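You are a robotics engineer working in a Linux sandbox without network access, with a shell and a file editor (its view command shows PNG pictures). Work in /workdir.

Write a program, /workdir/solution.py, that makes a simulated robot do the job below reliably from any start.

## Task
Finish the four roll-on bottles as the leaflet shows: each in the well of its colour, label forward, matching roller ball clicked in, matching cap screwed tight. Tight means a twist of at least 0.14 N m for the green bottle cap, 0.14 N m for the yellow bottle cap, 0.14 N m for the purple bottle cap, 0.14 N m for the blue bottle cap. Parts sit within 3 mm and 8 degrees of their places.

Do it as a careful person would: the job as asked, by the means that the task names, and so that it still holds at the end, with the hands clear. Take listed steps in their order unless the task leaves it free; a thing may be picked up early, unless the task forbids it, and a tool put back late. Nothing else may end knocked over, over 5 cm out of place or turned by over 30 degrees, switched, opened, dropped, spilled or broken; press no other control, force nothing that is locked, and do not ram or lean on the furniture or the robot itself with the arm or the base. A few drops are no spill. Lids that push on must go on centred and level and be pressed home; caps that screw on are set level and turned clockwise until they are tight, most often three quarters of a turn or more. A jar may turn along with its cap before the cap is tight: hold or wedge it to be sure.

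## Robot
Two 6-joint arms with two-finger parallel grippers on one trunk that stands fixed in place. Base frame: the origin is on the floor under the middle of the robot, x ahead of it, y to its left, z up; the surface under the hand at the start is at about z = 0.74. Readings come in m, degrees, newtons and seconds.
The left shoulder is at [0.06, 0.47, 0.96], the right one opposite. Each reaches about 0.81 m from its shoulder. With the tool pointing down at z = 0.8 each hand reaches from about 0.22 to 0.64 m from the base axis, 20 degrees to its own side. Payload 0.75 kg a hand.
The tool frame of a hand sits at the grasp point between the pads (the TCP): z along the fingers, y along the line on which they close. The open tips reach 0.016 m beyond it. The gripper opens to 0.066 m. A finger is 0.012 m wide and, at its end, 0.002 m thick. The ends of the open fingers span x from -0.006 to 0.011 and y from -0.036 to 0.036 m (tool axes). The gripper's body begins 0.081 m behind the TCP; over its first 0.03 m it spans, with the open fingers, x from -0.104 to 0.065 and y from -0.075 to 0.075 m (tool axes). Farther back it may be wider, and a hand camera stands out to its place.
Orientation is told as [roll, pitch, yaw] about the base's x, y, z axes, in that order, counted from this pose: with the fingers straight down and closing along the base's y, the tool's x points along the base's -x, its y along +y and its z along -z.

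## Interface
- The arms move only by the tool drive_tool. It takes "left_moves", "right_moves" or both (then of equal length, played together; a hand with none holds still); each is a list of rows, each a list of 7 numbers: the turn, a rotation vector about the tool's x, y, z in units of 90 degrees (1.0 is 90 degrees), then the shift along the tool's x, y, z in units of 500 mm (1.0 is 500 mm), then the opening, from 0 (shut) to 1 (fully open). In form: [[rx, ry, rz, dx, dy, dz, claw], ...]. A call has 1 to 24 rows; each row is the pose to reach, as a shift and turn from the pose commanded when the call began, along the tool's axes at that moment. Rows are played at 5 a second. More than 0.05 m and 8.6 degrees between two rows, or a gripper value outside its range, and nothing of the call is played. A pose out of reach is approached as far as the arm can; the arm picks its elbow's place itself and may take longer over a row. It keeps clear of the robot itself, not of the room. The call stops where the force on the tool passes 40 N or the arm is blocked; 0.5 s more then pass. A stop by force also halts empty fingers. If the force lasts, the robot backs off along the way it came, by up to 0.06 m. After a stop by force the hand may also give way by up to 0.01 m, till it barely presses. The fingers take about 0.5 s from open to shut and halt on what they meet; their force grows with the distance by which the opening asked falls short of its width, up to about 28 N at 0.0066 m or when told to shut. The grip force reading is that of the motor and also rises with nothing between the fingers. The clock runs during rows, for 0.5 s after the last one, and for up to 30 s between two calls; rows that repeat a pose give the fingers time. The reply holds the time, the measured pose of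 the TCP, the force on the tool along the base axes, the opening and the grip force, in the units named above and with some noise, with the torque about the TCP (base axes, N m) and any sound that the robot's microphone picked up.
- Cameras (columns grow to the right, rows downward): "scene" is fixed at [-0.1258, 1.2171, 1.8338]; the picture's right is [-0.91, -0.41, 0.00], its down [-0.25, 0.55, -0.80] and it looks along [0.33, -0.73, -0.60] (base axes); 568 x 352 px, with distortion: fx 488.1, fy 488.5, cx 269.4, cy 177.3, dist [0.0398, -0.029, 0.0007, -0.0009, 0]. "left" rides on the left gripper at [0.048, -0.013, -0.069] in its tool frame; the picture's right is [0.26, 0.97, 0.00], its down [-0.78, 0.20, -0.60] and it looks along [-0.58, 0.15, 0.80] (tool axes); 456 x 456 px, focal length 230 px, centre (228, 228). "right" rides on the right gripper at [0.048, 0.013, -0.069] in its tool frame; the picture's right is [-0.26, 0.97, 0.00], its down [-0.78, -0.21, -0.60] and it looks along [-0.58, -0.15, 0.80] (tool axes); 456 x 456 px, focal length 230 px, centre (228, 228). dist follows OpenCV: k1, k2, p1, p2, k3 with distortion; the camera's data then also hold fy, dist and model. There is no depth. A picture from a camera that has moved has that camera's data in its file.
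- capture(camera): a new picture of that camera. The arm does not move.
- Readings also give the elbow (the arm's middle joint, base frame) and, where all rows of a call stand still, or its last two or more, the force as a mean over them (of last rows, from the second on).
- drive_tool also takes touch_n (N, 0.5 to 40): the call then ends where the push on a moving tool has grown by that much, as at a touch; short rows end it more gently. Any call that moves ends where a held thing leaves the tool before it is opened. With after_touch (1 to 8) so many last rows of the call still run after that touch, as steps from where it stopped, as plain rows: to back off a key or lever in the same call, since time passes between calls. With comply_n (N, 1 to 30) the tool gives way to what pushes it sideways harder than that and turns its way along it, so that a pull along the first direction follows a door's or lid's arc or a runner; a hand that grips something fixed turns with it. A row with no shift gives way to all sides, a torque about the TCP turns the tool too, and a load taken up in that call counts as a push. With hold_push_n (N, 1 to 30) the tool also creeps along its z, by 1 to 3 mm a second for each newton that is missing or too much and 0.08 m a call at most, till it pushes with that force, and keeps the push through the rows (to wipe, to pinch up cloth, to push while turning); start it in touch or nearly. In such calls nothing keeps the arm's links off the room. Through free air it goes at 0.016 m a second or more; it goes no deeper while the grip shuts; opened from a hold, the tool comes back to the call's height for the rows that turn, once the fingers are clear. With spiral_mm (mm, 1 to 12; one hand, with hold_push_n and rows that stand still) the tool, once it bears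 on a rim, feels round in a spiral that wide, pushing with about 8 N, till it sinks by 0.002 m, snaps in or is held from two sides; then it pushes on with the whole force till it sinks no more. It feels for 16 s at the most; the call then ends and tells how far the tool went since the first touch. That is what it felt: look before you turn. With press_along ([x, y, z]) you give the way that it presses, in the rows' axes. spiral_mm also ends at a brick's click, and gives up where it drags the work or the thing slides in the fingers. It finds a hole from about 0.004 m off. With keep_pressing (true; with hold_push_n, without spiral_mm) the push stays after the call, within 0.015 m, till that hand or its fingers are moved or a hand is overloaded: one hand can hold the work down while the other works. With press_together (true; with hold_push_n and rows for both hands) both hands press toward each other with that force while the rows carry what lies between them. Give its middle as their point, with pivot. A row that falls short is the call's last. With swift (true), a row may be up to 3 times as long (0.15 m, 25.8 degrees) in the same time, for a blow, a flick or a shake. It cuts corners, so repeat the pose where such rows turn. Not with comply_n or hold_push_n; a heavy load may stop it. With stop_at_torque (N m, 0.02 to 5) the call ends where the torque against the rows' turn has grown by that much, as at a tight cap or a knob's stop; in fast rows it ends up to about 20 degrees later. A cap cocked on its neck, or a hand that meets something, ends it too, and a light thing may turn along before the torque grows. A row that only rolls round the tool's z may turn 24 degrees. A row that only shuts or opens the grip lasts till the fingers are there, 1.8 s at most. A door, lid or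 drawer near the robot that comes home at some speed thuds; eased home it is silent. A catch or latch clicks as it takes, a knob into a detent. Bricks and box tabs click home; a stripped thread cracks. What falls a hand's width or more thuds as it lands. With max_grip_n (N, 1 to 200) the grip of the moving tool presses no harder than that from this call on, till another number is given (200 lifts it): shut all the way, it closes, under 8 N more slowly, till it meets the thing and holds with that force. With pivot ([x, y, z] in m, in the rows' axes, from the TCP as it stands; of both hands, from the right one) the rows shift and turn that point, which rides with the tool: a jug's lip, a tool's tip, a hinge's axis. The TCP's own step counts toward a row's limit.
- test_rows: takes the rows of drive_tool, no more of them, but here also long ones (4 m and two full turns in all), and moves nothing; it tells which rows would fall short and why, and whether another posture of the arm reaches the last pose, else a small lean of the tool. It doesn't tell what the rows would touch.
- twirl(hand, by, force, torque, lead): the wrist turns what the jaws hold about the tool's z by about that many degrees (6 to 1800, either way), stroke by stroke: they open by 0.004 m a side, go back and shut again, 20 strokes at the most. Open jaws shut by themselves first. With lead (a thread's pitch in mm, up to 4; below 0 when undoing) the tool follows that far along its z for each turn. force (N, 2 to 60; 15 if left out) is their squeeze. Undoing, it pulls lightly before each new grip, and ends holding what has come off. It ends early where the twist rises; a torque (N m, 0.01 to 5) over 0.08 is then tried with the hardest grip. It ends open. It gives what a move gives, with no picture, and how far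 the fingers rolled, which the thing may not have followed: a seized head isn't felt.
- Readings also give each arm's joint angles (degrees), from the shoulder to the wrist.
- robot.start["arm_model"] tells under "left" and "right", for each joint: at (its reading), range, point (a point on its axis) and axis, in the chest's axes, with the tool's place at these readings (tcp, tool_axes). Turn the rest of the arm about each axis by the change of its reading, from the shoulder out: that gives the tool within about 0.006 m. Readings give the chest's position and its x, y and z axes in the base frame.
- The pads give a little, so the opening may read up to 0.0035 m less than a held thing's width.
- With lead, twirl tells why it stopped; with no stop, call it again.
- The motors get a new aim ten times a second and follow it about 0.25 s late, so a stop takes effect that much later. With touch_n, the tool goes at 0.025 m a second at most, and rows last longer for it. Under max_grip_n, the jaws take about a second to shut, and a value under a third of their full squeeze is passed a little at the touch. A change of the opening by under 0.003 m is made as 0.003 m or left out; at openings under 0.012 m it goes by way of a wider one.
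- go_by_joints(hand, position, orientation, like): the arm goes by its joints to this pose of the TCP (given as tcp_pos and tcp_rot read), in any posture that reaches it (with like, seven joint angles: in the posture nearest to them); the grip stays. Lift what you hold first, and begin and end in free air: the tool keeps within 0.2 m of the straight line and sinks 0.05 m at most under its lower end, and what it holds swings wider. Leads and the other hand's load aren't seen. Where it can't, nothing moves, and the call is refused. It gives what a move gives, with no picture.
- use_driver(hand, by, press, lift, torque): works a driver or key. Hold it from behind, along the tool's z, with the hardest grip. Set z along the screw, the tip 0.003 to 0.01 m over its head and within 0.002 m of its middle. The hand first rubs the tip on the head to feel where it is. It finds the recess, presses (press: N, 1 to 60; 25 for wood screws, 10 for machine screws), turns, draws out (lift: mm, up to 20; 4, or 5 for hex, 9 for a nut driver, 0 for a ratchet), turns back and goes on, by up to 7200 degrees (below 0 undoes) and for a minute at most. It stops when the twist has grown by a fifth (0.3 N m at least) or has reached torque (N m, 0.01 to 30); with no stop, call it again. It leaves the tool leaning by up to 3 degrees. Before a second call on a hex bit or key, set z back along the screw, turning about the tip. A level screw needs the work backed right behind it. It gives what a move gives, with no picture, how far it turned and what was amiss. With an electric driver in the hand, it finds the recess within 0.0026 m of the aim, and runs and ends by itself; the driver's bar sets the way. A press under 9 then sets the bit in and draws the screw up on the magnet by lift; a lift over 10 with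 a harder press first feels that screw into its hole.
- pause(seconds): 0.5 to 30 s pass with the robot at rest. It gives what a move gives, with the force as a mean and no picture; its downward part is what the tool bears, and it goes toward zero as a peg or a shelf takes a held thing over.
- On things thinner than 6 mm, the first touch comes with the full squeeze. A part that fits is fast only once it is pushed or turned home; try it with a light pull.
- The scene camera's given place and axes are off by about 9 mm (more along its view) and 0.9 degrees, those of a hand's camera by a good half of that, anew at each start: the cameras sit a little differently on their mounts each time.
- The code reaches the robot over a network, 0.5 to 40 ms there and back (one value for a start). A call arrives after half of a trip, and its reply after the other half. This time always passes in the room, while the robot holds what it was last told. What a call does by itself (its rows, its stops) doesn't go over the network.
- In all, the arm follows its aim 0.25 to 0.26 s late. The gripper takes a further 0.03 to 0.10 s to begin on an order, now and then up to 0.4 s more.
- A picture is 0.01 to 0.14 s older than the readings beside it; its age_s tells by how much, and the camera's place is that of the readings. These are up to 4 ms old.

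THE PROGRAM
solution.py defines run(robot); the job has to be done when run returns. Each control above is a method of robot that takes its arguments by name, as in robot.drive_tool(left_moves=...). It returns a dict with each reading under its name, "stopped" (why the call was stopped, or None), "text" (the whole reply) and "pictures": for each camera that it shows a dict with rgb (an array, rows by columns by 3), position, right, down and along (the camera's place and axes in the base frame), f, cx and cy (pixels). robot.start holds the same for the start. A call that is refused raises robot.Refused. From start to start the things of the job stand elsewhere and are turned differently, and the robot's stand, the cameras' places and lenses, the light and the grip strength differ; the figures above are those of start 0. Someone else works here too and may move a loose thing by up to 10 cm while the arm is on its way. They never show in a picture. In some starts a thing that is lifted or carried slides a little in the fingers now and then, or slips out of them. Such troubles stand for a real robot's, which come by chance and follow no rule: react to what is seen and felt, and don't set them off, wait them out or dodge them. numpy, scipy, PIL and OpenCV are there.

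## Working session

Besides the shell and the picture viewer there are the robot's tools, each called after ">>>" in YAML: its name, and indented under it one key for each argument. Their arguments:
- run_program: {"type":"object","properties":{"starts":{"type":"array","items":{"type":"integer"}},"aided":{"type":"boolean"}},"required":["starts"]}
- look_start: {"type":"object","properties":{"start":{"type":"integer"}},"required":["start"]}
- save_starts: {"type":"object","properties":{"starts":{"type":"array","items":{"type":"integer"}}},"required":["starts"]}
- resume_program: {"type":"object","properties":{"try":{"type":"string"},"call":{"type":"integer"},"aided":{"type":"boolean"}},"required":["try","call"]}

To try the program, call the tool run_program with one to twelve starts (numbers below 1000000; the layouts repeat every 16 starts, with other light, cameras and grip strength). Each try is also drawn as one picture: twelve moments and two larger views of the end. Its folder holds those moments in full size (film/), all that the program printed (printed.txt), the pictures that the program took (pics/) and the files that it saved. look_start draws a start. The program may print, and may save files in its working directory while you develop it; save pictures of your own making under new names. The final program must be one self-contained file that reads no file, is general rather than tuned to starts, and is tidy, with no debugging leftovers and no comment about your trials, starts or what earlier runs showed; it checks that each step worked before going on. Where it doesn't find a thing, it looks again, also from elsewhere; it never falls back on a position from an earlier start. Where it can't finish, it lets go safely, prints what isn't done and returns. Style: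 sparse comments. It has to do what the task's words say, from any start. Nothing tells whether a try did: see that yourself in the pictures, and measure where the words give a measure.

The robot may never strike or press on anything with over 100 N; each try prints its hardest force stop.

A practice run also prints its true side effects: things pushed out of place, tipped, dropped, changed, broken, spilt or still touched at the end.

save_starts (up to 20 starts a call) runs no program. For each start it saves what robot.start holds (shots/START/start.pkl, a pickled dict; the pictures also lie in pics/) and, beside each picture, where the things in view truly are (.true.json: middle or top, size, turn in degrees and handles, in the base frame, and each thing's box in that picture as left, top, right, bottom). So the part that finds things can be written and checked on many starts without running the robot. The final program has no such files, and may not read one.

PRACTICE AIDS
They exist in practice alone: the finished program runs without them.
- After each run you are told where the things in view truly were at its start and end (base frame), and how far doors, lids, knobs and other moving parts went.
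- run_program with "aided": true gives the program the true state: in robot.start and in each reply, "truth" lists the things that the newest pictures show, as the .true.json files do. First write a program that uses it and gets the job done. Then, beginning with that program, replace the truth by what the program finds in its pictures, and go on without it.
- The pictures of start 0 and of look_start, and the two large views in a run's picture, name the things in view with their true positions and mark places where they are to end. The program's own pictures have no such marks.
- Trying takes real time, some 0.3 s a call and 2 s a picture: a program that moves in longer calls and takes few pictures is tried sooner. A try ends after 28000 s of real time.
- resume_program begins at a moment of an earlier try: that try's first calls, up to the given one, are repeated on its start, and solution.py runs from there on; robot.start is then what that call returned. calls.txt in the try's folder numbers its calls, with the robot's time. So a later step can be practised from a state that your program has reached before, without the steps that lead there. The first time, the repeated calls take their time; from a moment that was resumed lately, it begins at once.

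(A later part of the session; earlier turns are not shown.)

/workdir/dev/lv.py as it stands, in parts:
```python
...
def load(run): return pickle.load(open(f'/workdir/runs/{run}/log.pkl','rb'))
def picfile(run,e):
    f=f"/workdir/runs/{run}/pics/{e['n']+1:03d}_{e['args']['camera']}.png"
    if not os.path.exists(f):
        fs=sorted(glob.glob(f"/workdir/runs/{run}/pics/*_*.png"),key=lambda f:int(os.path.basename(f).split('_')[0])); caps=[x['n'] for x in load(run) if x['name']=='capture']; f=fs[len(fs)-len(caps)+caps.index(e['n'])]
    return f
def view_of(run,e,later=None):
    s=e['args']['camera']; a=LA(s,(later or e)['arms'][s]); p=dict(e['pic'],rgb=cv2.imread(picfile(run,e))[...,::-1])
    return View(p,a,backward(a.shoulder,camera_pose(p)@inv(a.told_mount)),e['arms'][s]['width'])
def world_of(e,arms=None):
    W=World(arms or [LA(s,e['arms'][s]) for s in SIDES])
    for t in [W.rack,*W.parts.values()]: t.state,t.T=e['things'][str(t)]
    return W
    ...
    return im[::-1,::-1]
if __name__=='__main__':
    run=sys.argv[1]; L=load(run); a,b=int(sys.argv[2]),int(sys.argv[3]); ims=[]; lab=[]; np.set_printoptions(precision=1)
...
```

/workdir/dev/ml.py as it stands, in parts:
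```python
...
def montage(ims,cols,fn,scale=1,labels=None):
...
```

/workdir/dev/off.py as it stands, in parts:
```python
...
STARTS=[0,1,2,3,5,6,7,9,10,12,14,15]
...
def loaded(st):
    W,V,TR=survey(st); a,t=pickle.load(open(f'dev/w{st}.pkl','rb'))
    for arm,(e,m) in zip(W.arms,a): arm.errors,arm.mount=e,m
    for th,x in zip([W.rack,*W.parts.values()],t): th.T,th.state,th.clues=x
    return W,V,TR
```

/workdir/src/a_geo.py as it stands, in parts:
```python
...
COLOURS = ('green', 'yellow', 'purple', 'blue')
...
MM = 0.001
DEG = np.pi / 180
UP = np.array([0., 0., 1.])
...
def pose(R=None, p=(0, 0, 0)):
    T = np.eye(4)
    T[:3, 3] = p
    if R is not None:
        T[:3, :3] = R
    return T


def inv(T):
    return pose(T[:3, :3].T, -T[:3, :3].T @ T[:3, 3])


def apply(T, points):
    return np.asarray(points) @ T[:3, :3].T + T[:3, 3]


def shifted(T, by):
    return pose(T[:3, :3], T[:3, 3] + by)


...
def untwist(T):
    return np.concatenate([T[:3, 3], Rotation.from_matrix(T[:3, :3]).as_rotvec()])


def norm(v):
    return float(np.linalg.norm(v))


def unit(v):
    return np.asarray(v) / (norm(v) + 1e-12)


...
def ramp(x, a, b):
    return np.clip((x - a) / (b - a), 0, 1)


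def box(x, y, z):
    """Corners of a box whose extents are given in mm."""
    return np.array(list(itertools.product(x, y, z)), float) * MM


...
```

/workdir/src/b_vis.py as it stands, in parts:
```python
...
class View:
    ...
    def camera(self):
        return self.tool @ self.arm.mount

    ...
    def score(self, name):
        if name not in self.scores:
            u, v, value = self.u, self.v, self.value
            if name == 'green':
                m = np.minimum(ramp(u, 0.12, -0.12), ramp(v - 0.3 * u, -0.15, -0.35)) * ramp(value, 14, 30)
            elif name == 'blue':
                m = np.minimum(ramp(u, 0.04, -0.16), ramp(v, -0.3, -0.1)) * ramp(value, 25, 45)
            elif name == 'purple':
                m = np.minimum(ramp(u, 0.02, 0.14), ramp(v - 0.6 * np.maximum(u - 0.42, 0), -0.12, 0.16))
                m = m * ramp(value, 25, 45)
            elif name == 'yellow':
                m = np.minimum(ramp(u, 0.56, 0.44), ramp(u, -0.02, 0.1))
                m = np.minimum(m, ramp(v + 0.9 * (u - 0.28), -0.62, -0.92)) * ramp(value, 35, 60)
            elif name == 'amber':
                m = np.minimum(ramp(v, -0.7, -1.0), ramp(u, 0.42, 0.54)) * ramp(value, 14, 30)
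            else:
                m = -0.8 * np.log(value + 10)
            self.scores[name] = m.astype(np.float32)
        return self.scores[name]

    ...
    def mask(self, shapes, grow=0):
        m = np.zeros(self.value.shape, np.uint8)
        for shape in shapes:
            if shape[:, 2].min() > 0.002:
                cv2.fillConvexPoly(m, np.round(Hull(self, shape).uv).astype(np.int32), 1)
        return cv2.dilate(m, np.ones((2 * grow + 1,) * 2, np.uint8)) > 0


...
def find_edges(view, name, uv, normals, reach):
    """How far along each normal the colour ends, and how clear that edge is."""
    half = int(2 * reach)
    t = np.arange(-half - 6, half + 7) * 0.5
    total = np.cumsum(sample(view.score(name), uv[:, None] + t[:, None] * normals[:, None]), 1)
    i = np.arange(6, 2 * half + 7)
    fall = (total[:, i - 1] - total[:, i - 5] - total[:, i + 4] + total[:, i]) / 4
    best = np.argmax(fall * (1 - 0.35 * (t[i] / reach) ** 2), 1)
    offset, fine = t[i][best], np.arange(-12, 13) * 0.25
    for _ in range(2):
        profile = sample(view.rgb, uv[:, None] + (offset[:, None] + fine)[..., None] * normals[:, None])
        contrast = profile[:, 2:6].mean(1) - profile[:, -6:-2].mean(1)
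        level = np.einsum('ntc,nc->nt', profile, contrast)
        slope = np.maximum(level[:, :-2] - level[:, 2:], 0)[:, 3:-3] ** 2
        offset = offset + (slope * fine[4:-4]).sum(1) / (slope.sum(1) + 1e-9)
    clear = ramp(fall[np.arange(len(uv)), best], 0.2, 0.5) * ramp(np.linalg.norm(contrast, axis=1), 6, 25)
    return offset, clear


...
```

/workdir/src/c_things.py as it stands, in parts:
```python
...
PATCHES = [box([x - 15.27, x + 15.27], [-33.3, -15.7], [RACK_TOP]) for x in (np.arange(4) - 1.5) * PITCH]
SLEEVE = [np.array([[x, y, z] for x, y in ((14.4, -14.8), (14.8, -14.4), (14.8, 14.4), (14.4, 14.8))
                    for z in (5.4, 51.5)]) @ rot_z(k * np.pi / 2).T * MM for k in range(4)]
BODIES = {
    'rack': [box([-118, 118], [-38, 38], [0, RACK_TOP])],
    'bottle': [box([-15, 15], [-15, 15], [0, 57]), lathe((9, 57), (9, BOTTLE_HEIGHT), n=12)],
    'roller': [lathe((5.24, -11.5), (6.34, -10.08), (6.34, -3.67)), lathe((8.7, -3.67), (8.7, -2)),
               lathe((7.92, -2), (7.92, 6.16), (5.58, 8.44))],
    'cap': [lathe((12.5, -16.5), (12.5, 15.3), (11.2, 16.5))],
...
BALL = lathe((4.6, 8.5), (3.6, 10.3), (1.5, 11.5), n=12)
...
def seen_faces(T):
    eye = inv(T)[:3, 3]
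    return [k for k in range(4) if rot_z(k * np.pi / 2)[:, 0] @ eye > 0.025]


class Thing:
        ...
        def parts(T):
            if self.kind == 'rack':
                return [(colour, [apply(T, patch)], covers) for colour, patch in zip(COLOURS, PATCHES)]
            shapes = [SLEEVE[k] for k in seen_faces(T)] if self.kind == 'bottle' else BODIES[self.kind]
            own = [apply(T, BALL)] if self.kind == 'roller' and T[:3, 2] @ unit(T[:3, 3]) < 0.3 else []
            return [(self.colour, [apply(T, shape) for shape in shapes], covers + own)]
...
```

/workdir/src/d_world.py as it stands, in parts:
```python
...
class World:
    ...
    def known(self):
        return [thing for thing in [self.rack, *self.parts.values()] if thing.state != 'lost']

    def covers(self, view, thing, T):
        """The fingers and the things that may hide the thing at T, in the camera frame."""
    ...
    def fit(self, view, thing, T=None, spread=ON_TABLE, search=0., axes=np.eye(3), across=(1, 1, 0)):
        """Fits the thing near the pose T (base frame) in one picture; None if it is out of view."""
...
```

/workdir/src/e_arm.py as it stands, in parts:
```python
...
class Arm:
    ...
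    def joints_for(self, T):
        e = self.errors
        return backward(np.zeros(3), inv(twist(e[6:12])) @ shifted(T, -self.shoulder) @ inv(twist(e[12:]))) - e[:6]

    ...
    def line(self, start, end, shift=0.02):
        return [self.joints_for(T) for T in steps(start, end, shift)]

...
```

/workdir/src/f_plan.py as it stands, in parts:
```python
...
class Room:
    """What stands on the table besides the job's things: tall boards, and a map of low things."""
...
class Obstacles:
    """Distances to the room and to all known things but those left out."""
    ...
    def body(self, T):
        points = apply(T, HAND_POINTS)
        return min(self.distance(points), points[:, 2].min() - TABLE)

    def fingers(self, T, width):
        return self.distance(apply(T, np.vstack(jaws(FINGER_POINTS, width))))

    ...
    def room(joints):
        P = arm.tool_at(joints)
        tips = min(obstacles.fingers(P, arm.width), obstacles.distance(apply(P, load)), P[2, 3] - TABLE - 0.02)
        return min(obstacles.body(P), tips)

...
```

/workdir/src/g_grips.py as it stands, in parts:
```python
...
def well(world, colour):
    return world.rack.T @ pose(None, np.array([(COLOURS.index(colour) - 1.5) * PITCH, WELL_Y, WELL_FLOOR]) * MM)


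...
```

View /workdir/v/a.png

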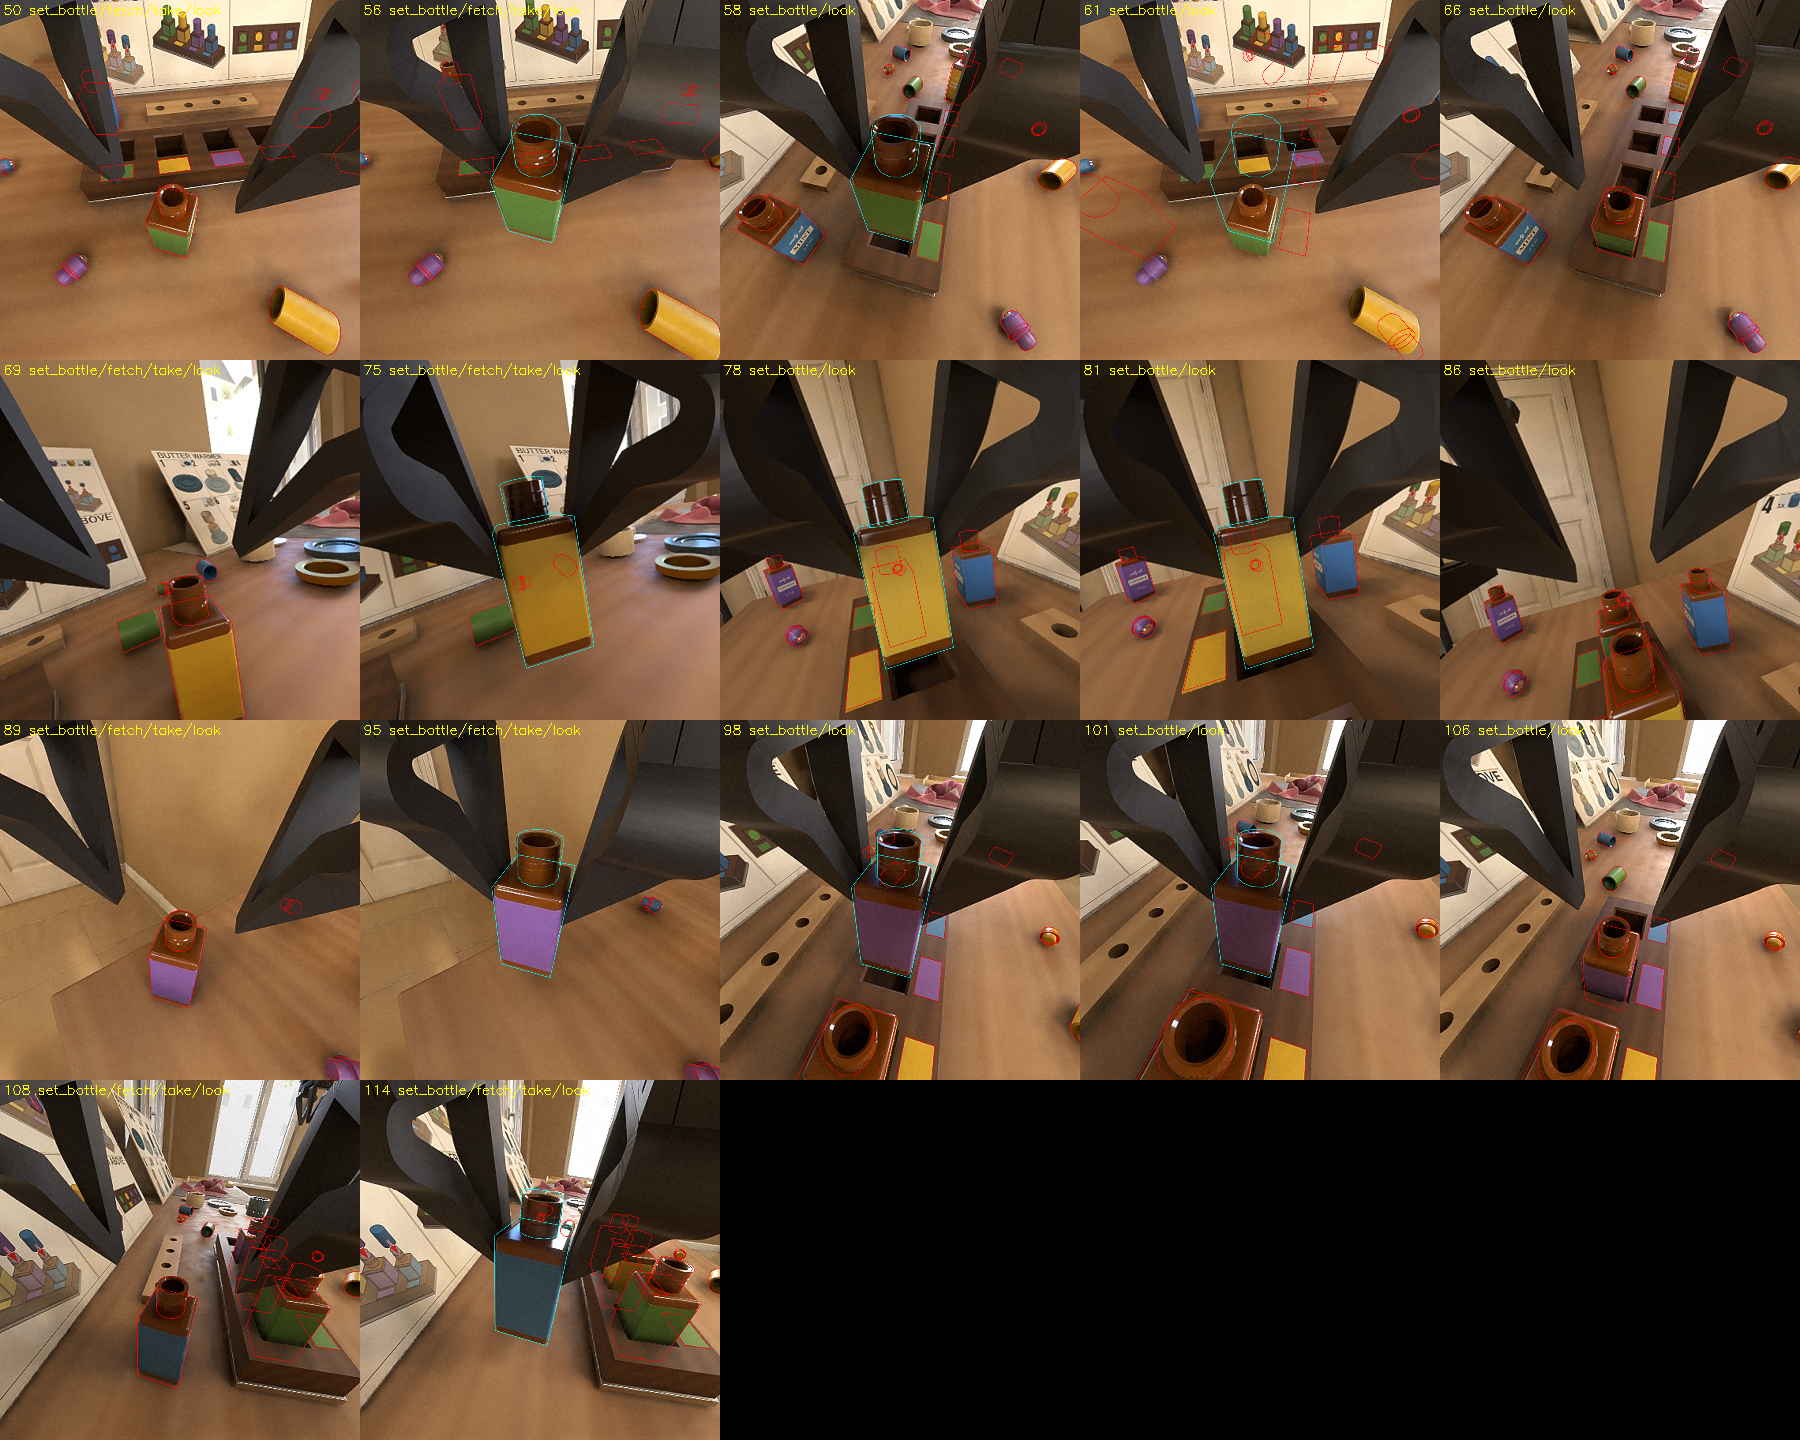

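```bash
cd /workdir && ls runs/008_start0/pics/*.png | xargs -n1 basename | tr '\n' ' '; grep capture runs/008_start0/calls.txt | cut -d' ' -f1 | tr '\n' ' '; python3 dev/lv.py 008_start1 84 151 | cut -c1-150
```

```text
000_left.png 000_right.png 000_scene.png 005_left.png 007_left.png 009_left.png 012_left.png 014_left.png 017_left.png 019_left.png 022_left.png 024_left.png 027_left.png 029_left.png 033_right.png 035_right.png 038_right.png 040_right.png 042_right.png 045_right.png 047_right.png 050_right.png 052_right.png 055_right.png 057_right.png 062_left.png 069_left.png 071_left.png 075_left.png 081_left.png 085_right.png 091_right.png 095_right.png 098_right.png 104_right.png 108_left.png 114_left.png 118_left.png 121_left.png 127_left.png 129_left.png 136_left.png 4 6 8 10 12 14 16 18 20 22 24 27 29 31 33 35 37 39 41 43 45 47 50 56 58 61 66 69 75 78 81 86 89 95 98 101 106 108 114 84 LOOK left set_bottle/look
85 l set_bottle/fetch/examine/look_at/travel 20 t139 p [453.7 235.2  73. ] err [-0.9  1.7 -0.6] 0.1 F [1.1 0.1 1.7] Tz -0.08 w66.0 g0 
86 LOOK left set_bottle/fetch/examine/look_at/look
87 l set_bottle/fetch/examine/look_at/travel 16 t143 p [458.  250.   66.8] err [-0.9  1.3 -1.9] 0.4 F [0.  0.6 2.1] Tz -0.12 w66.0 g0 
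88 LOOK left set_bottle/fetch/examine/look_at/look
89 l set_bottle/fetch/examine/look_at/travel 16 t147 p [449.  244.8  72.7] err [-1.   0.6 -1. ] 0.2 F [0.8 0.6 2.2] Tz -0.09 w66.0 g0 
90 LOOK left set_bottle/fetch/examine/look_at/look
91 l set_bottle/fetch/examine/look_at/travel 21 t152 p [463.1 230.2  68.5] err [-0.7 -0.5 -0.2] 0.2 F [ 0.  -0.4  1.4] Tz -0.03 w66.0 g0 
92 LOOK left set_bottle/fetch/examine/look_at/look
93 l set_bottle/fetch/examine/look_at/travel 12 t155 p [463.9 231.2 120.2] err [-0.4  0.1 -0.3] 0.4 F [ 6.1 -3.6 -1. ] Tz -0.04 w66.0 g0 
94 LOOK left set_bottle/fetch/examine/look_at/look
95 l set_bottle/fetch/examine/find/look_at/travel 5 t157 p [447.2 224.8 127.5] err [-0.7 -0.4 -0.5] 0.5 F [ 4.  -4.5 -0.4] Tz 0.03 w66.0 g0 
96 LOOK left set_bottle/fetch/examine/find/look_at/look
97 l set_bottle/fetch/examine/find/look_at/travel 4 t158 p [448.2 149.6 128.1] err [-1.6 -2.3  0.1] 0.4 F [-3.3  2.7  1. ] Tz 0.02 w66.0 g0 
98 LOOK left set_bottle/fetch/examine/find/look_at/look
99 l set_bottle/fetch/examine/look_at/travel 23 t164 p [424.9 217.5 120.8] err [  5.1 -14.8  47.1] 35.9 F [ 3.7 -4.1 -0.7] Tz 0.09 w66.0 g0 
100 l set_bottle/fetch/examine/look_at/travel 12 t167 p [417.5 232.8  71.6] err [-2.3  0.6 -2.1] 0.5 F [-0.1  0.6  2.8] Tz 0.09 w66.0 g0 
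101 LOOK left set_bottle/fetch/examine/look_at/look
102 l set_bottle/fetch/take/travel 24 t172 p [428.9 236.2 114.8] err [-7.   4.4 17.7] 44.0 F [-4.   1.9  0. ] Tz -0.04 w66.0 g0 
103 l set_bottle/fetch/take/travel 12 t175 p [435.3 232.3  96. ] err [-0.7  0.5 -1.1] 0.2 F [ 1.1 -0.6  2.6] Tz -0.03 w66.0 g0 
104 LOOK left set_bottle/fetch/take/look
105 l set_bottle/fetch/take/find/look_at/travel 7 t178 p [447.4 225.6 127. ] err [ 0.   0.2 -0.9] 0.3 F [ 6.3 -3.7 -1. ] Tz 0.07 w66.0 g0 
106 LOOK left set_bottle/fetch/take/find/look_at/look
107 l set_bottle/fetch/take/find/look_at/travel 4 t179 p [448.7 149.8 128.3] err [-1.  -2.1  0.3] 0.4 F [-3.9  3.8 -0.9] Tz -0.02 w66.0 g0 
108 LOOK left set_bottle/fetch/take/find/look_at/look
109 l set_bottle/fetch/examine/look_at/travel 12 t182 p [455.1 234.7  72.9] err [ 0.3  1.7 -0.7] 0.2 F [ 0.8 -0.4  1.9] Tz -0.07 w66.0 g0 
110 LOOK left set_bottle/fetch/examine/look_at/look
111 l set_bottle/fetch/examine/look_at/travel 16 t186 p [458.  249.2  67. ] err [-0.9  0.6 -1.7] 0.2 F [-0.7 -0.2  2.4] Tz -0.10 w66.0 g0 
112 LOOK left set_bottle/fetch/examine/look_at/look
113 l set_bottle/fetch/examine/look_at/travel 22 t192 p [438.7 250.5  72.4] err [-0.7  0.7 -1.3] 0.3 F [1.2 0.5 2.5] Tz -0.07 w66.0 g0 
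114 LOOK left set_bottle/fetch/examine/look_at/look
115 l set_bottle/fetch/examine/look_at/travel 24 t197 p [418.7 232.3  88.1] err [-1.2 -0.4 14.4] 0.4 F [ 0.9 -0.1  2.2] Tz 0.06 w66.0 g0 
116 l set_bottle/fetch/examine/look_at/travel 3 t198 p [418.6 232.1  72.6] err [-1.4 -0.6 -1.1] 0.5 F [0.3 0.8 3. ] Tz 0.10 w66.0 g0 
117 LOOK left set_bottle/fetch/examine/look_at/look
118 l set_bottle/fetch/examine/look_at/travel 24 t204 p [433.6 216.5  72.5] err [-1.4  0.3 -1.2] 0.5 F [ 1.  -0.7  2.6] Tz 0.03 w66.0 g0 
119 LOOK left set_bottle/fetch/examine/look_at/look
120 l set_bottle/fetch/take/travel 22 t209 p [439.5 232.8  96.2] err [-0.4 -0.5 -0.8] 0.4 F [0.4 0.1 2.5] Tz 0.05 w66.0 g0 
121 LOOK left set_bottle/fetch/take/look
122 l set_bottle/fetch/take/move 3 t211 p [438.2 235.5  71.3] err [-1.3  0.5 -0.9] 0.4 F [-0.5 -1.1  2.3] Tz 0.04 w43.0 g0 
123 l set_bottle/fetch/take/move 3 t212 p [439.  234.5  55.6] err [-0.5 -0.5  0.4] 0.1 F [1.  0.1 1.9] Tz 0.00 w43.0 g0 
124 l set_bottle/fetch/take/move 2 t213 p [438.9 235.8  46.5] err [-0.6  0.8 -0.7] 0.4 F [ 0.9 -0.2  1.8] Tz 0.10 w43.0 g0 
125 l set_bottle/fetch/take/open_to 1 t214 p [438.9 235.9  46.2] err [-0.6  0.9 -1. ] 0.4 F [-1.5  1.4  5.2] Tz 0.01 w29.2 g33 
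126 l set_bottle/fetch/take/move 4 t215 p [441.5 235.1  86. ] err [ 2.   0.  -1.2] 0.5 F [ 0.6 -0.2 -4.2] Tz -0.07 w29.2 g33 
127 LOOK left set_bottle/fetch/take/look
128 l set_bottle/fetch/put_down/travel 19 t220 p [341.  -40.5  84.1] err [-2.3  0.6 -2.4] 0.3 F [ 0.3 -1.4  2. ] Tz 0.01 w29.2 g32 
129 l set_bottle/fetch/put_down/move 3 t221 p [340.8 -41.   56.7] err [-2.6  0.1 -1.8] 0.5 F [ 0.4 -0.3  0.1] Tz 0.02 w29.2 g33 
130 l set_bottle/fetch/put_down/move 3 t222 p [342.5 -42.   46.3] err [-0.9 -0.9  0.8] 0.4 F [-0.3 -0.1  4. ] Tz 0.01 w29.2 g32 
131 l set_bottle/fetch/put_down/let_go/open_to 1 t223 p [343.1 -40.3  43.9] err [-0.2  0.8 -1.6] 0.1 F [-2.8  5.2  1.1] Tz -0.02 w40.1 g0 
132 l set_bottle/fetch/put_down/let_go/move 5 t224 p [345.1 -42.4  97.6] err [ 2.6 -0.4  1.3] 0.4 F [ 1.8 -1.9 -4.1] Tz -0.03 w40.1 g0 
133 l set_bottle/fetch/take/travel/park/travel 20 t229 p [270.2 449.5 279.4] err [ 0.1 -0.5 -0.5] 0.3 F [4.1 0.  0.9] Tz -0.01 w40.1 g0 
134 r set_bottle/fetch/take/travel 24 t234 p [335.6 -38.   96.1] err [-1.1  2.1  0.2] 0.3 F [-2.7 -3.3  1.5] Tz 0.03 w66.0 g0 
135 LOOK right set_bottle/fetch/take/look
136 r set_bottle/fetch/take/move 3 t236 p [334.4 -39.7  69.7] err [-1.8  0.3 -1.2] 0.3 F [0.2 0.3 2.4] Tz 0.04 w43.0 g0 
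137 r set_bottle/fetch/take/move 3 t237 p [335.6 -39.8  54. ] err [-0.6  0.2  0.2] 0.2 F [0.2 0.8 1.7] Tz 0.04 w43.0 g0 
138 r set_bottle/fetch/take/move 3 t238 p [335.4 -39.8  46.4] err [-0.9  0.2  0.6] 0.2 F [-0.3  0.6  1.9] Tz 0.02 w43.0 g0 
139 r set_bottle/fetch/take/open_to 1 t239 p [335.4 -39.7  45.9] err [-0.8  0.4  0.1] 0.3 F [0.7 1.5 6.7] Tz 0.01 w29.2 g33 
140 r set_bottle/fetch/take/move 4 t240 p [336.1 -38.7  85.3] err [-0.1  1.3 -0.5] 0.3 F [ 0.2  1.5 -4.1] Tz -0.04 w29.2 g33 
141 LOOK right set_bottle/fetch/take/look
142 r set_bottle/travel 19 t245 p [462.1 -78.6 110.2] err [-1.3 -0.4 -1. ] 0.2 F [0.7 0.5 0.2] Tz 0.02 w29.2 g34 
143 LOOK right set_bottle/look
144 r set_bottle/move 2 t246 p [462.6 -77.7  92.6] err [-1.  -1.3 -3.1] 0.3 F [-2.2 -2.6  0.6] Tz -0.01 w29.2 g33 
145 r set_bottle/move 3 t247 p [463.  -77.1  83.8] err [-0.6 -0.7  0.1] 0.3 F [-2.  -2.   0.7] Tz -0.02 w29.2 g33 
146 LOOK right set_bottle/look
147 r set_bottle/move 3 t248 p [463.3 -75.9  75.5] err [-0.3  0.5  5.7] 0.2 F [-0.3 -1.1 13.2] Tz 0.00 w29.2 g33 
148 r set_bottle/move 3 t249 p [464.  -75.1  75.1] err [ 0.4  1.4 20.3] 0.6 F [-15.5 -13.8  26.9] Tz 0.10 w29.2 g32 
149 r set_bottle/let_go/open_to 1 t250 p [464.3 -75.1  56.3] err [0.8 1.3 1.5] 0.5 F [ 0.9 -0.5  1.5] Tz 0.00 w40.1 g0 
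150 r set_bottle/let_go/move 6 t252 p [465.9 -74.1 126.8] err [1.8 1.  1.8] 0.3 F [ 1.7  1.2 -3.6] Tz -0.01 w40.1 g0 
151 LOOK right set_bottle/look
```

```bash
cd /workdir && python3 - <<'E'
s=open('dev/lv.py').read()
a=s.index("def picfile"); b=s.index("def view_of")
s=s[:a]+'''_F={}
def picfile(run,e):
    if run not in _F:
        fs=sorted(glob.glob(f"/workdir/runs/{run}/pics/*_*.png"),key=lambda f:int(os.path.basename(f).split('_')[0])); caps=[x['n'] for x in load(run) if x['name']=='capture']; _F[run]=dict(zip(caps,fs[len(fs)-len(caps):]))
    return _F[run][e['n']]
'''+s[b:]
open('dev/lv.py','w').write(s)
E
python3 dev/lv.py 008_start1 85 121 p
```

```text
(no output)
```

View /workdir/v/a.png

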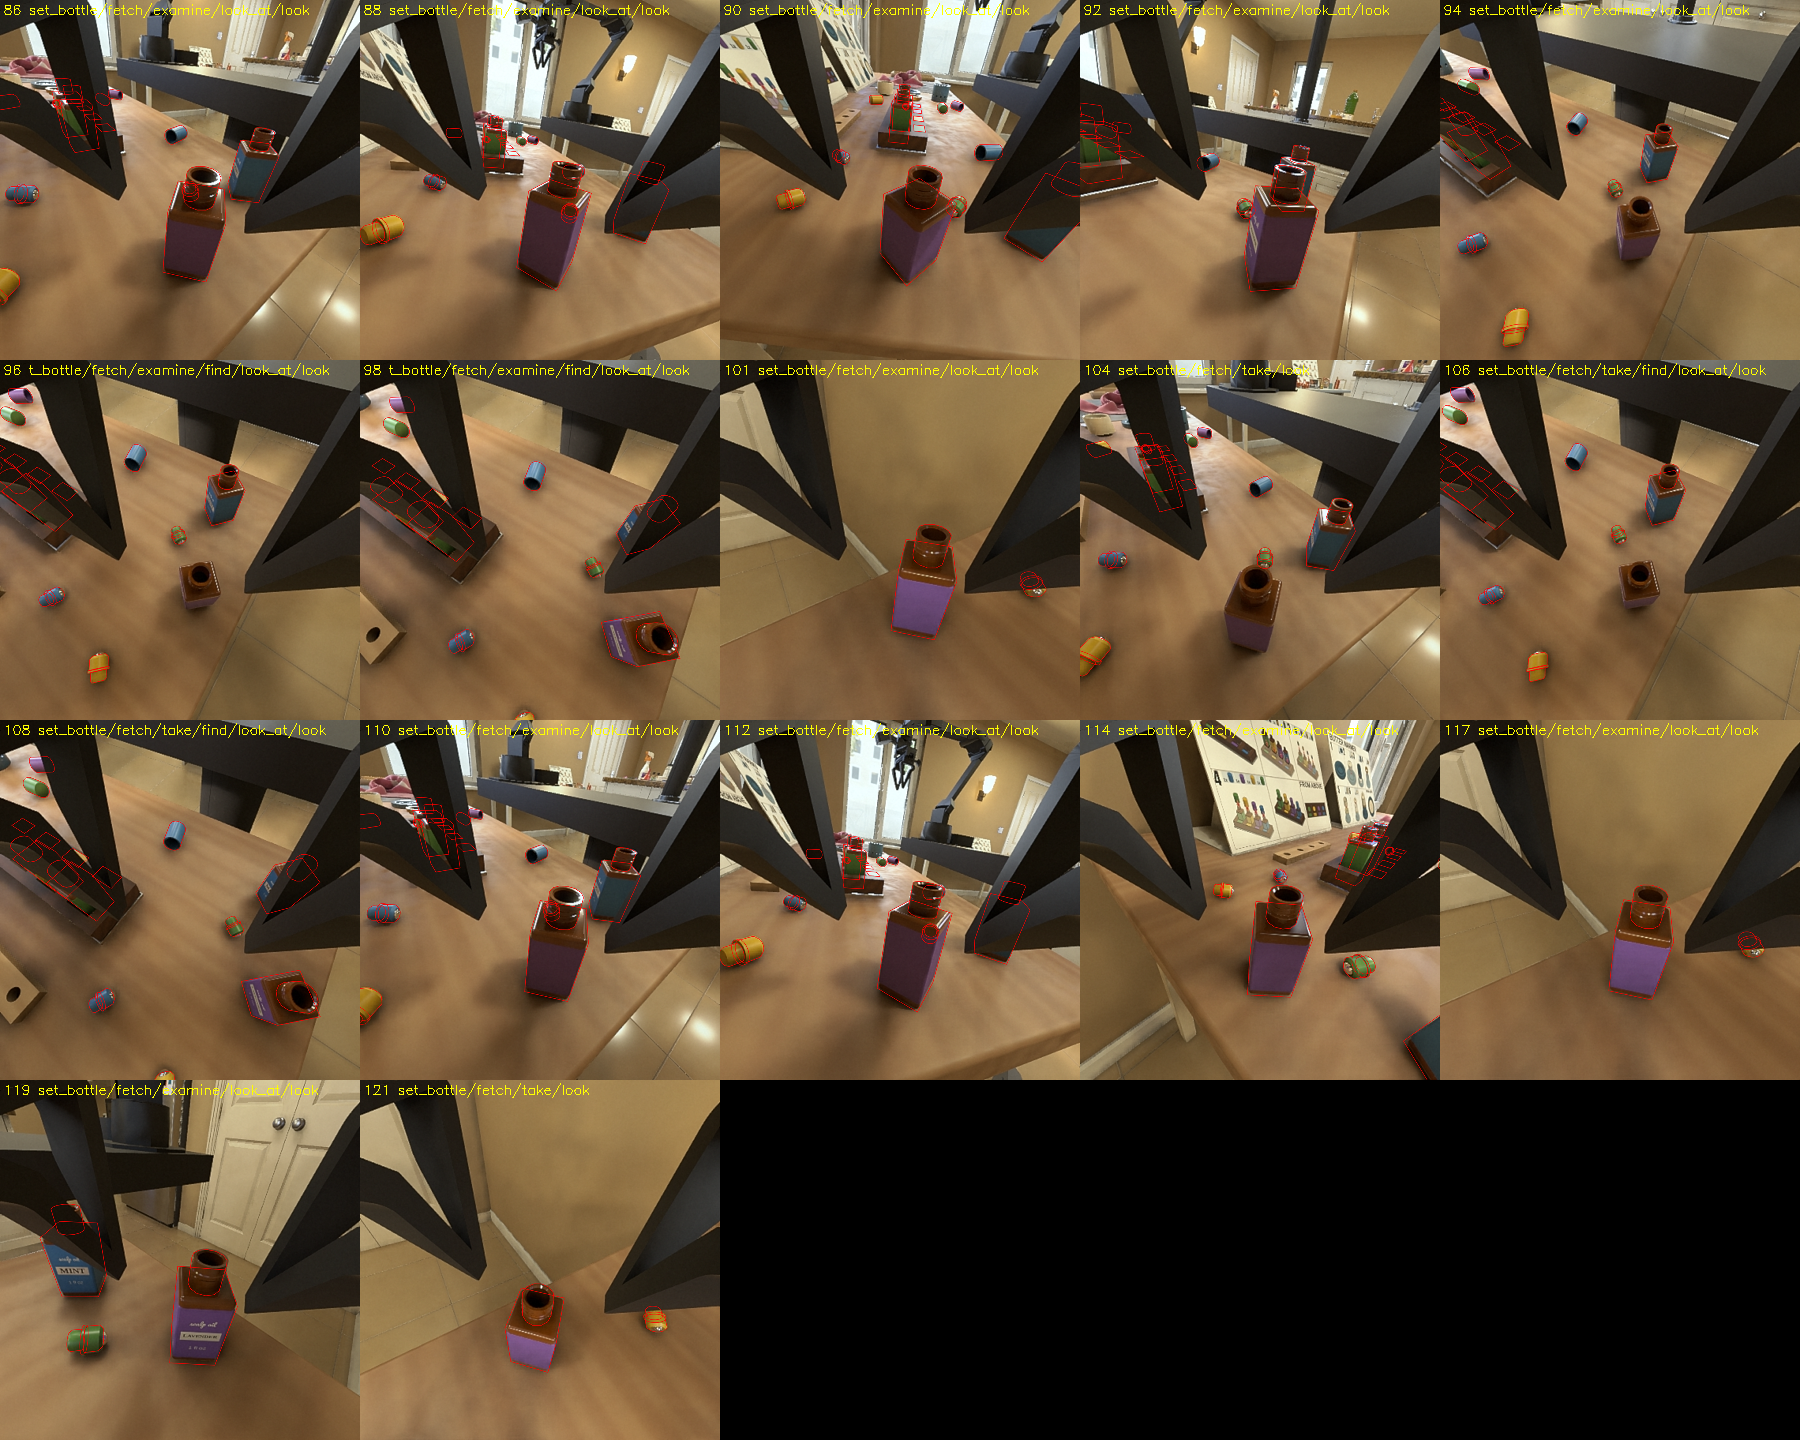

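```bash
cd /workdir && cat > dev/t23.py <<'E'
exec(open('dev/lv.py').read().split("if __name__")[0])
D={k:[] for k in COLOURS+('amber','wood','finger','rack')}
def gather(W,v):
    back=inv(v.camera); rng=np.random.default_rng(0)
    def add(k,m,n=25):
        m=cv2.erode(m.astype('u1'),np.ones((4,4)))>0
        if m.sum()>8:
            i=rng.choice(np.flatnonzero(m),n); D[k].append(np.column_stack([v.u.flat[i],v.v.flat[i],v.value.flat[i]]))
    allm=v.mask([apply(back@t.T,s) for t in W.known() for s in BODIES[t.kind]]+v.fingers(),4)
    for t in W.known():
        if t.state=='held' or norm(t.place-v.camera[:3,3])>.3: continue
        cov=W.covers(v,t,t.T); hid=v.mask(cov,2); T=back@t.T
        if t.kind=='bottle':
            for k in seen_faces(T): add(t.colour,v.mask([apply(T,SLEEVE[k])])&~hid)
            add('amber',v.mask([apply(T,box([-14,14],[-14,14],[57])),apply(T,BODIES['bottle'][1])])&~hid)
        elif t.kind=='rack':
            pm=[v.mask([apply(T,p)]) for p in PATCHES]
            for c,m in zip(COLOURS,pm): add(c,m&~hid,8)
            add('rack',v.mask([apply(T,BODIES['rack'][0])])&~hid&~v.mask([apply(T,p) for p in PATCHES],3),60)
        else: add(t.colour,v.mask([apply(T,s) for s in BODIES[t.kind]])&~hid&~v.mask([apply(T,BALL)]))
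    add('wood',v.mask([apply(back,box([300,550],[y,y+100],[740])) for y in range(-200,200,100)])&~allm,60); add('finger',v.mask(v.fingers()[:2]),15)
for st in STARTS:
    W,V,TR=loaded(st)
    for v in V: gather(W,v)
for run in ('008_start0','008_start1'):
    L=load(run)
    for i,e in enumerate(L[:-1]):
        if e['name']=='capture' and e['n']>48: gather(world_of(L[i+1]),view_of(run,e))
D={k:np.vstack(x) for k,x in D.items()}; pickle.dump(D,open('dev/col.pkl','wb'))
E
python3 dev/t23.py; cat > dev/t24.py <<'E'
import pickle,numpy as np,cv2,sys
sys.path.insert(0,'dev'); from ml import montage
D=pickle.load(open('dev/col.pkl','rb')); C={'green':(0,170,0),'yellow':(230,200,0),'purple':(170,0,220),'blue':(0,90,255),'amber':(255,60,0),'wood':(150,110,70),'finger':(0,0,0),'rack':(0,200,200)}
ims=[]
for lo,hi in((0,45),(45,90),(90,256)):
    im=np.full((900,600,3),255,'u1'); P=lambda u,v:(int(260+u*260),int(250-v*260))
    for x in np.arange(-1,1.3,.2): cv2.line(im,P(x,-3),P(x,1),(225,225,225) if abs(x)>.01 else (120,120,120)); cv2.putText(im,'%.1f'%x,(P(x,0)[0],895),0,.35,(0,0,0))
    for y in np.arange(-2.4,1,.2): cv2.line(im,P(-1,y),P(1.5,y),(225,225,225) if abs(y)>.01 else (120,120,120)); cv2.putText(im,'%.1f'%y,(0,P(0,y)[1]),0,.35,(0,0,0))
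    for k in list(D)[::-1]:
        x=D[k][(D[k][:,2]>=lo)&(D[k][:,2]<hi)]
        for u,v,_ in x[::max(1,len(x)//2500)]: cv2.circle(im,P(u,v),1,C[k],-1)
    ims.append(im)
montage(ims,3,'v/a.png')
E
python3 dev/t24.py
```

```text
(no output)
```

View /workdir/v/a.png

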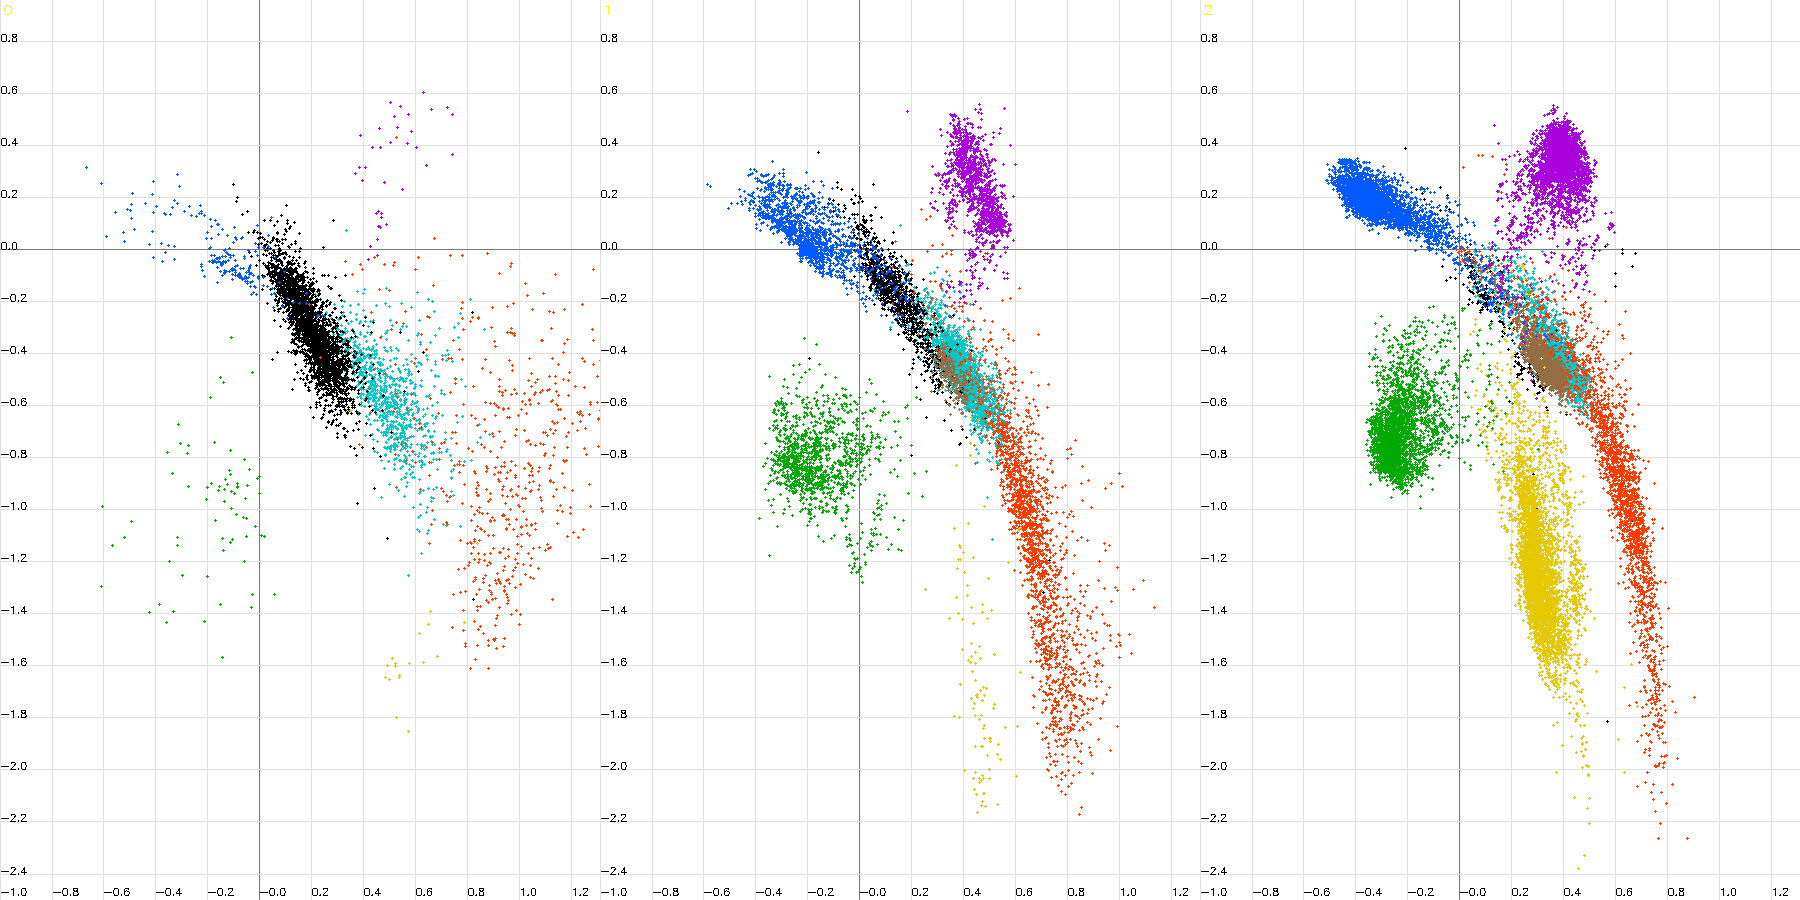

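```bash
cd /workdir && cat > dev/t25.py <<'E'
exec(open('dev/lv.py').read().split("if __name__")[0])
np.set_printoptions(precision=1)
R={}
for run in sys.argv[1:]:
    L=load(run); W0=world_of(L[48])
    for i,e in enumerate(L[:-1]):
        if e['name']=='capture' and e['n']>48:
            W=world_of(e); v=view_of(run,e)
            for t,t0 in zip([W.rack,*W.parts.values()],[W0.rack,*W0.parts.values()]):
                if t.state!='loose' or norm(t.place-t0.place)>.004 or norm(t.place-v.camera[:3,3])>.2: continue
                f=W.fit(v,t,t0.T)
                if f and f.seen/max(f.good,.01)>50:
                    d=(f.pose[:3,3]-t0.place)/MM; ray=unit(t0.place+.02*UP-v.camera[:3,3]); R.setdefault(t.kind,[]).append([f.good,*d,d@ray,norm(untwist(inv(t0.T)@f.pose)[3:])/DEG])
                    if f.good<.75: print(run,e['n'],t,'%.2f %d'%(f.good,f.seen),d)
np.set_printoptions(precision=2)
for k,x in R.items(): x=np.array(x); print(k,len(x),'good',np.percentile(x[:,0],[5,25,50]),'mean',x[x[:,0]>.6,1:].mean(0),'sd',x[x[:,0]>.6,1:].std(0))
E
python3 dev/t25.py 008_start0 008_start1
python3 - <<'E'
s=open('/workdir/src/b_vis.py').read()
a=s.index("            if name == 'green':"); b=s.index("            elif name == 'amber':")
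s=s[:a]+'''            if name == 'green':
                m = np.minimum(ramp(u + 0.06 * v, 0.1, -0.1), ramp(v - 0.3 * u, -0.15, -0.35)) * ramp(value, 14, 30)
            elif name == 'blue':
                m = np.minimum(ramp(u + 0.3 * v, 0.02, -0.14), ramp(v, -0.34, -0.16)) * ramp(value, 20, 38)
            elif name == 'purple':
                m = np.minimum(ramp(u, 0.04, 0.18), ramp(v + 1.2 * u, 0.2, 0.52))
                m = np.minimum(m, ramp(u - 0.6 * v, 0.72, 0.54)) * ramp(value, 20, 38)
            elif name == 'yellow':
                m = np.minimum(ramp(u + 0.1 * v, 0.48, 0.34), ramp(u, -0.02, 0.1))
                m = np.minimum(m, ramp(v + 0.9 * (u - 0.28), -0.62, -0.92)) * ramp(value, 30, 55)
'''+s[b:]
s=s.replace("""    clear = ramp(fall[np.arange(len(uv)), best], 0.2, 0.5) * ramp(np.linalg.norm(contrast, axis=1), 6, 25)
    return offset, clear""","""    strength = np.linalg.norm(contrast, axis=1) / (profile.mean((1, 2)) + 40)
    return offset, ramp(fall[np.arange(len(uv)), best], 0.2, 0.45) * ramp(strength, 0.04, 0.15)""")
open('/workdir/src/b_vis.py','w').write(s)
E
echo; python3 dev/t25.py 008_start0 008_start1
```

```text
008_start0 58 purple roller 0.70 87 [0.2 0.2 0.7]
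008_start0 61 purple roller 0.67 87 [0.9 0.  1.1]
008_start0 66 purple roller 0.73 94 [0.3 0.1 0.5]
008_start0 75 green cap 0.66 89 [ 1.7 -0.4 -1.1]
008_start1 88 purple bottle 0.72 241 [-0.4 -0.5  0.2]
008_start1 92 purple bottle 0.66 226 [1.  0.1 0.7]
008_start1 104 purple bottle 0.57 97 [ 0.2  0.1 -0.8]
008_start1 110 purple bottle 0.74 177 [-0.1 -0.3  0.2]
008_start1 112 purple bottle 0.75 250 [-0.5 -0.6  0. ]
bottle 21 good [0.66 0.78 0.87] mean [ 0.2  -0.16  0.51 -0.41  0.67] sd [0.47 0.57 0.73 0.95 0.28]
roller 18 good [0.69 0.81 0.9 ] mean [ 0.1   0.07  0.21 -0.27  0.93] sd [0.32 0.3  0.45 0.52 0.59]
cap 8 good [0.7  0.79 0.83] mean [ 0.34 -0.25 -0.29  0.44  0.28] sd [1.31 0.46 0.72 1.49 0.12]
rack 16 good [0.84 0.99 1.  ] mean [-0.04  0.08 -0.02  0.32  0.52] sd [0.25 1.09 0.41 0.75 0.15]

bottle 21 good [0.85 0.91 0.94] mean [ 0.14 -0.09  0.54 -0.44  0.76] sd [0.41 0.59 0.94 1.06 0.34]
roller 18 good [0.8  0.85 0.91] mean [ 0.14  0.07  0.24 -0.31  0.94] sd [0.38 0.32 0.49 0.6  0.55]
cap 8 good [0.79 0.83 0.89] mean [ 0.8  -0.34 -0.5   0.97  0.5 ] sd [2.06 0.52 1.04 2.32 0.36]
rack 16 good [0.84 0.99 1.  ] mean [-0.04  0.08 -0.02  0.32  0.52] sd [0.25 1.09 0.41 0.75 0.15]
```

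```bash
cd /workdir && cat >> dev/lv.py <<'E'
E
python3 - <<'E'
s=open('/workdir/dev/lv.py').read()
s=s.replace("if __name__=='__main__':","""def full(run,n):
    L=load(run); e=[x for x in L if x['n']==n][0]; W=world_of(e); S=pickle.load(open(sorted(glob.glob(f'/workdir/runs/{run}/state_*.pkl'))[0],'rb'))
    W.room=Room.__new__(Room); W.room.__dict__.update(S['room'])
    for a in W.arms:
        h=e['arms'][a.side]['held']; a.held=[t for t in W.parts.values() if str(t)==h][0] if h else None
    return W,e
if __name__=='__main__':""")
open('/workdir/dev/lv.py','w').write(s)
E
cat > dev/t26.py <<'E'
exec(open('dev/lv.py').read().split("if __name__")[0])
W,e=full('008_start0',114); a=W.arms[0]; T=shifted(well(W,'blue')@inv(a.grasp),.055*UP); O=Obstacles(W)
print(a.goal/DEG,a.joints_for(T)/DEG, O.body(T),O.body(a.tool))
for h in (0,.86,.89,.92,.96):
    print(h,[ (a.joints_for(shifted(P,UP*max(0,h-P[2,3])))/DEG).round() for P in (a.tool,T)])
E
python3 dev/t26.py
```

```text
[-23.9   52.43  53.72 -27.55  69.34  84.89] [-44.98  59.81  35.   -20.49  68.4   51.44] 0.05757211932291757 0.034293498666147684
0 [array([-24.,  53.,  53., -27.,  70.,  85.]), array([-45.,  60.,  35., -20.,  68.,  51.])]
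0.86 [array([-24.,  51.,  51., -27.,  73.,  83.]), array([-45.,  60.,  34., -20.,  70.,  51.])]
0.89 [array([-24.,  49.,  48., -26.,  77.,  81.]), array([-45.,  60.,  28., -20.,  75.,  49.])]
0.92 [array([-24.,  49.,  44., -26.,  82.,  79.]), array([-45.,  65.,  12., -19.,  86.,  46.])]
0.96 [array([-24.,  49.,  35., -26.,  89.,  76.]), array([-45.,  61.,  12., -19.,  89.,  45.])]
```

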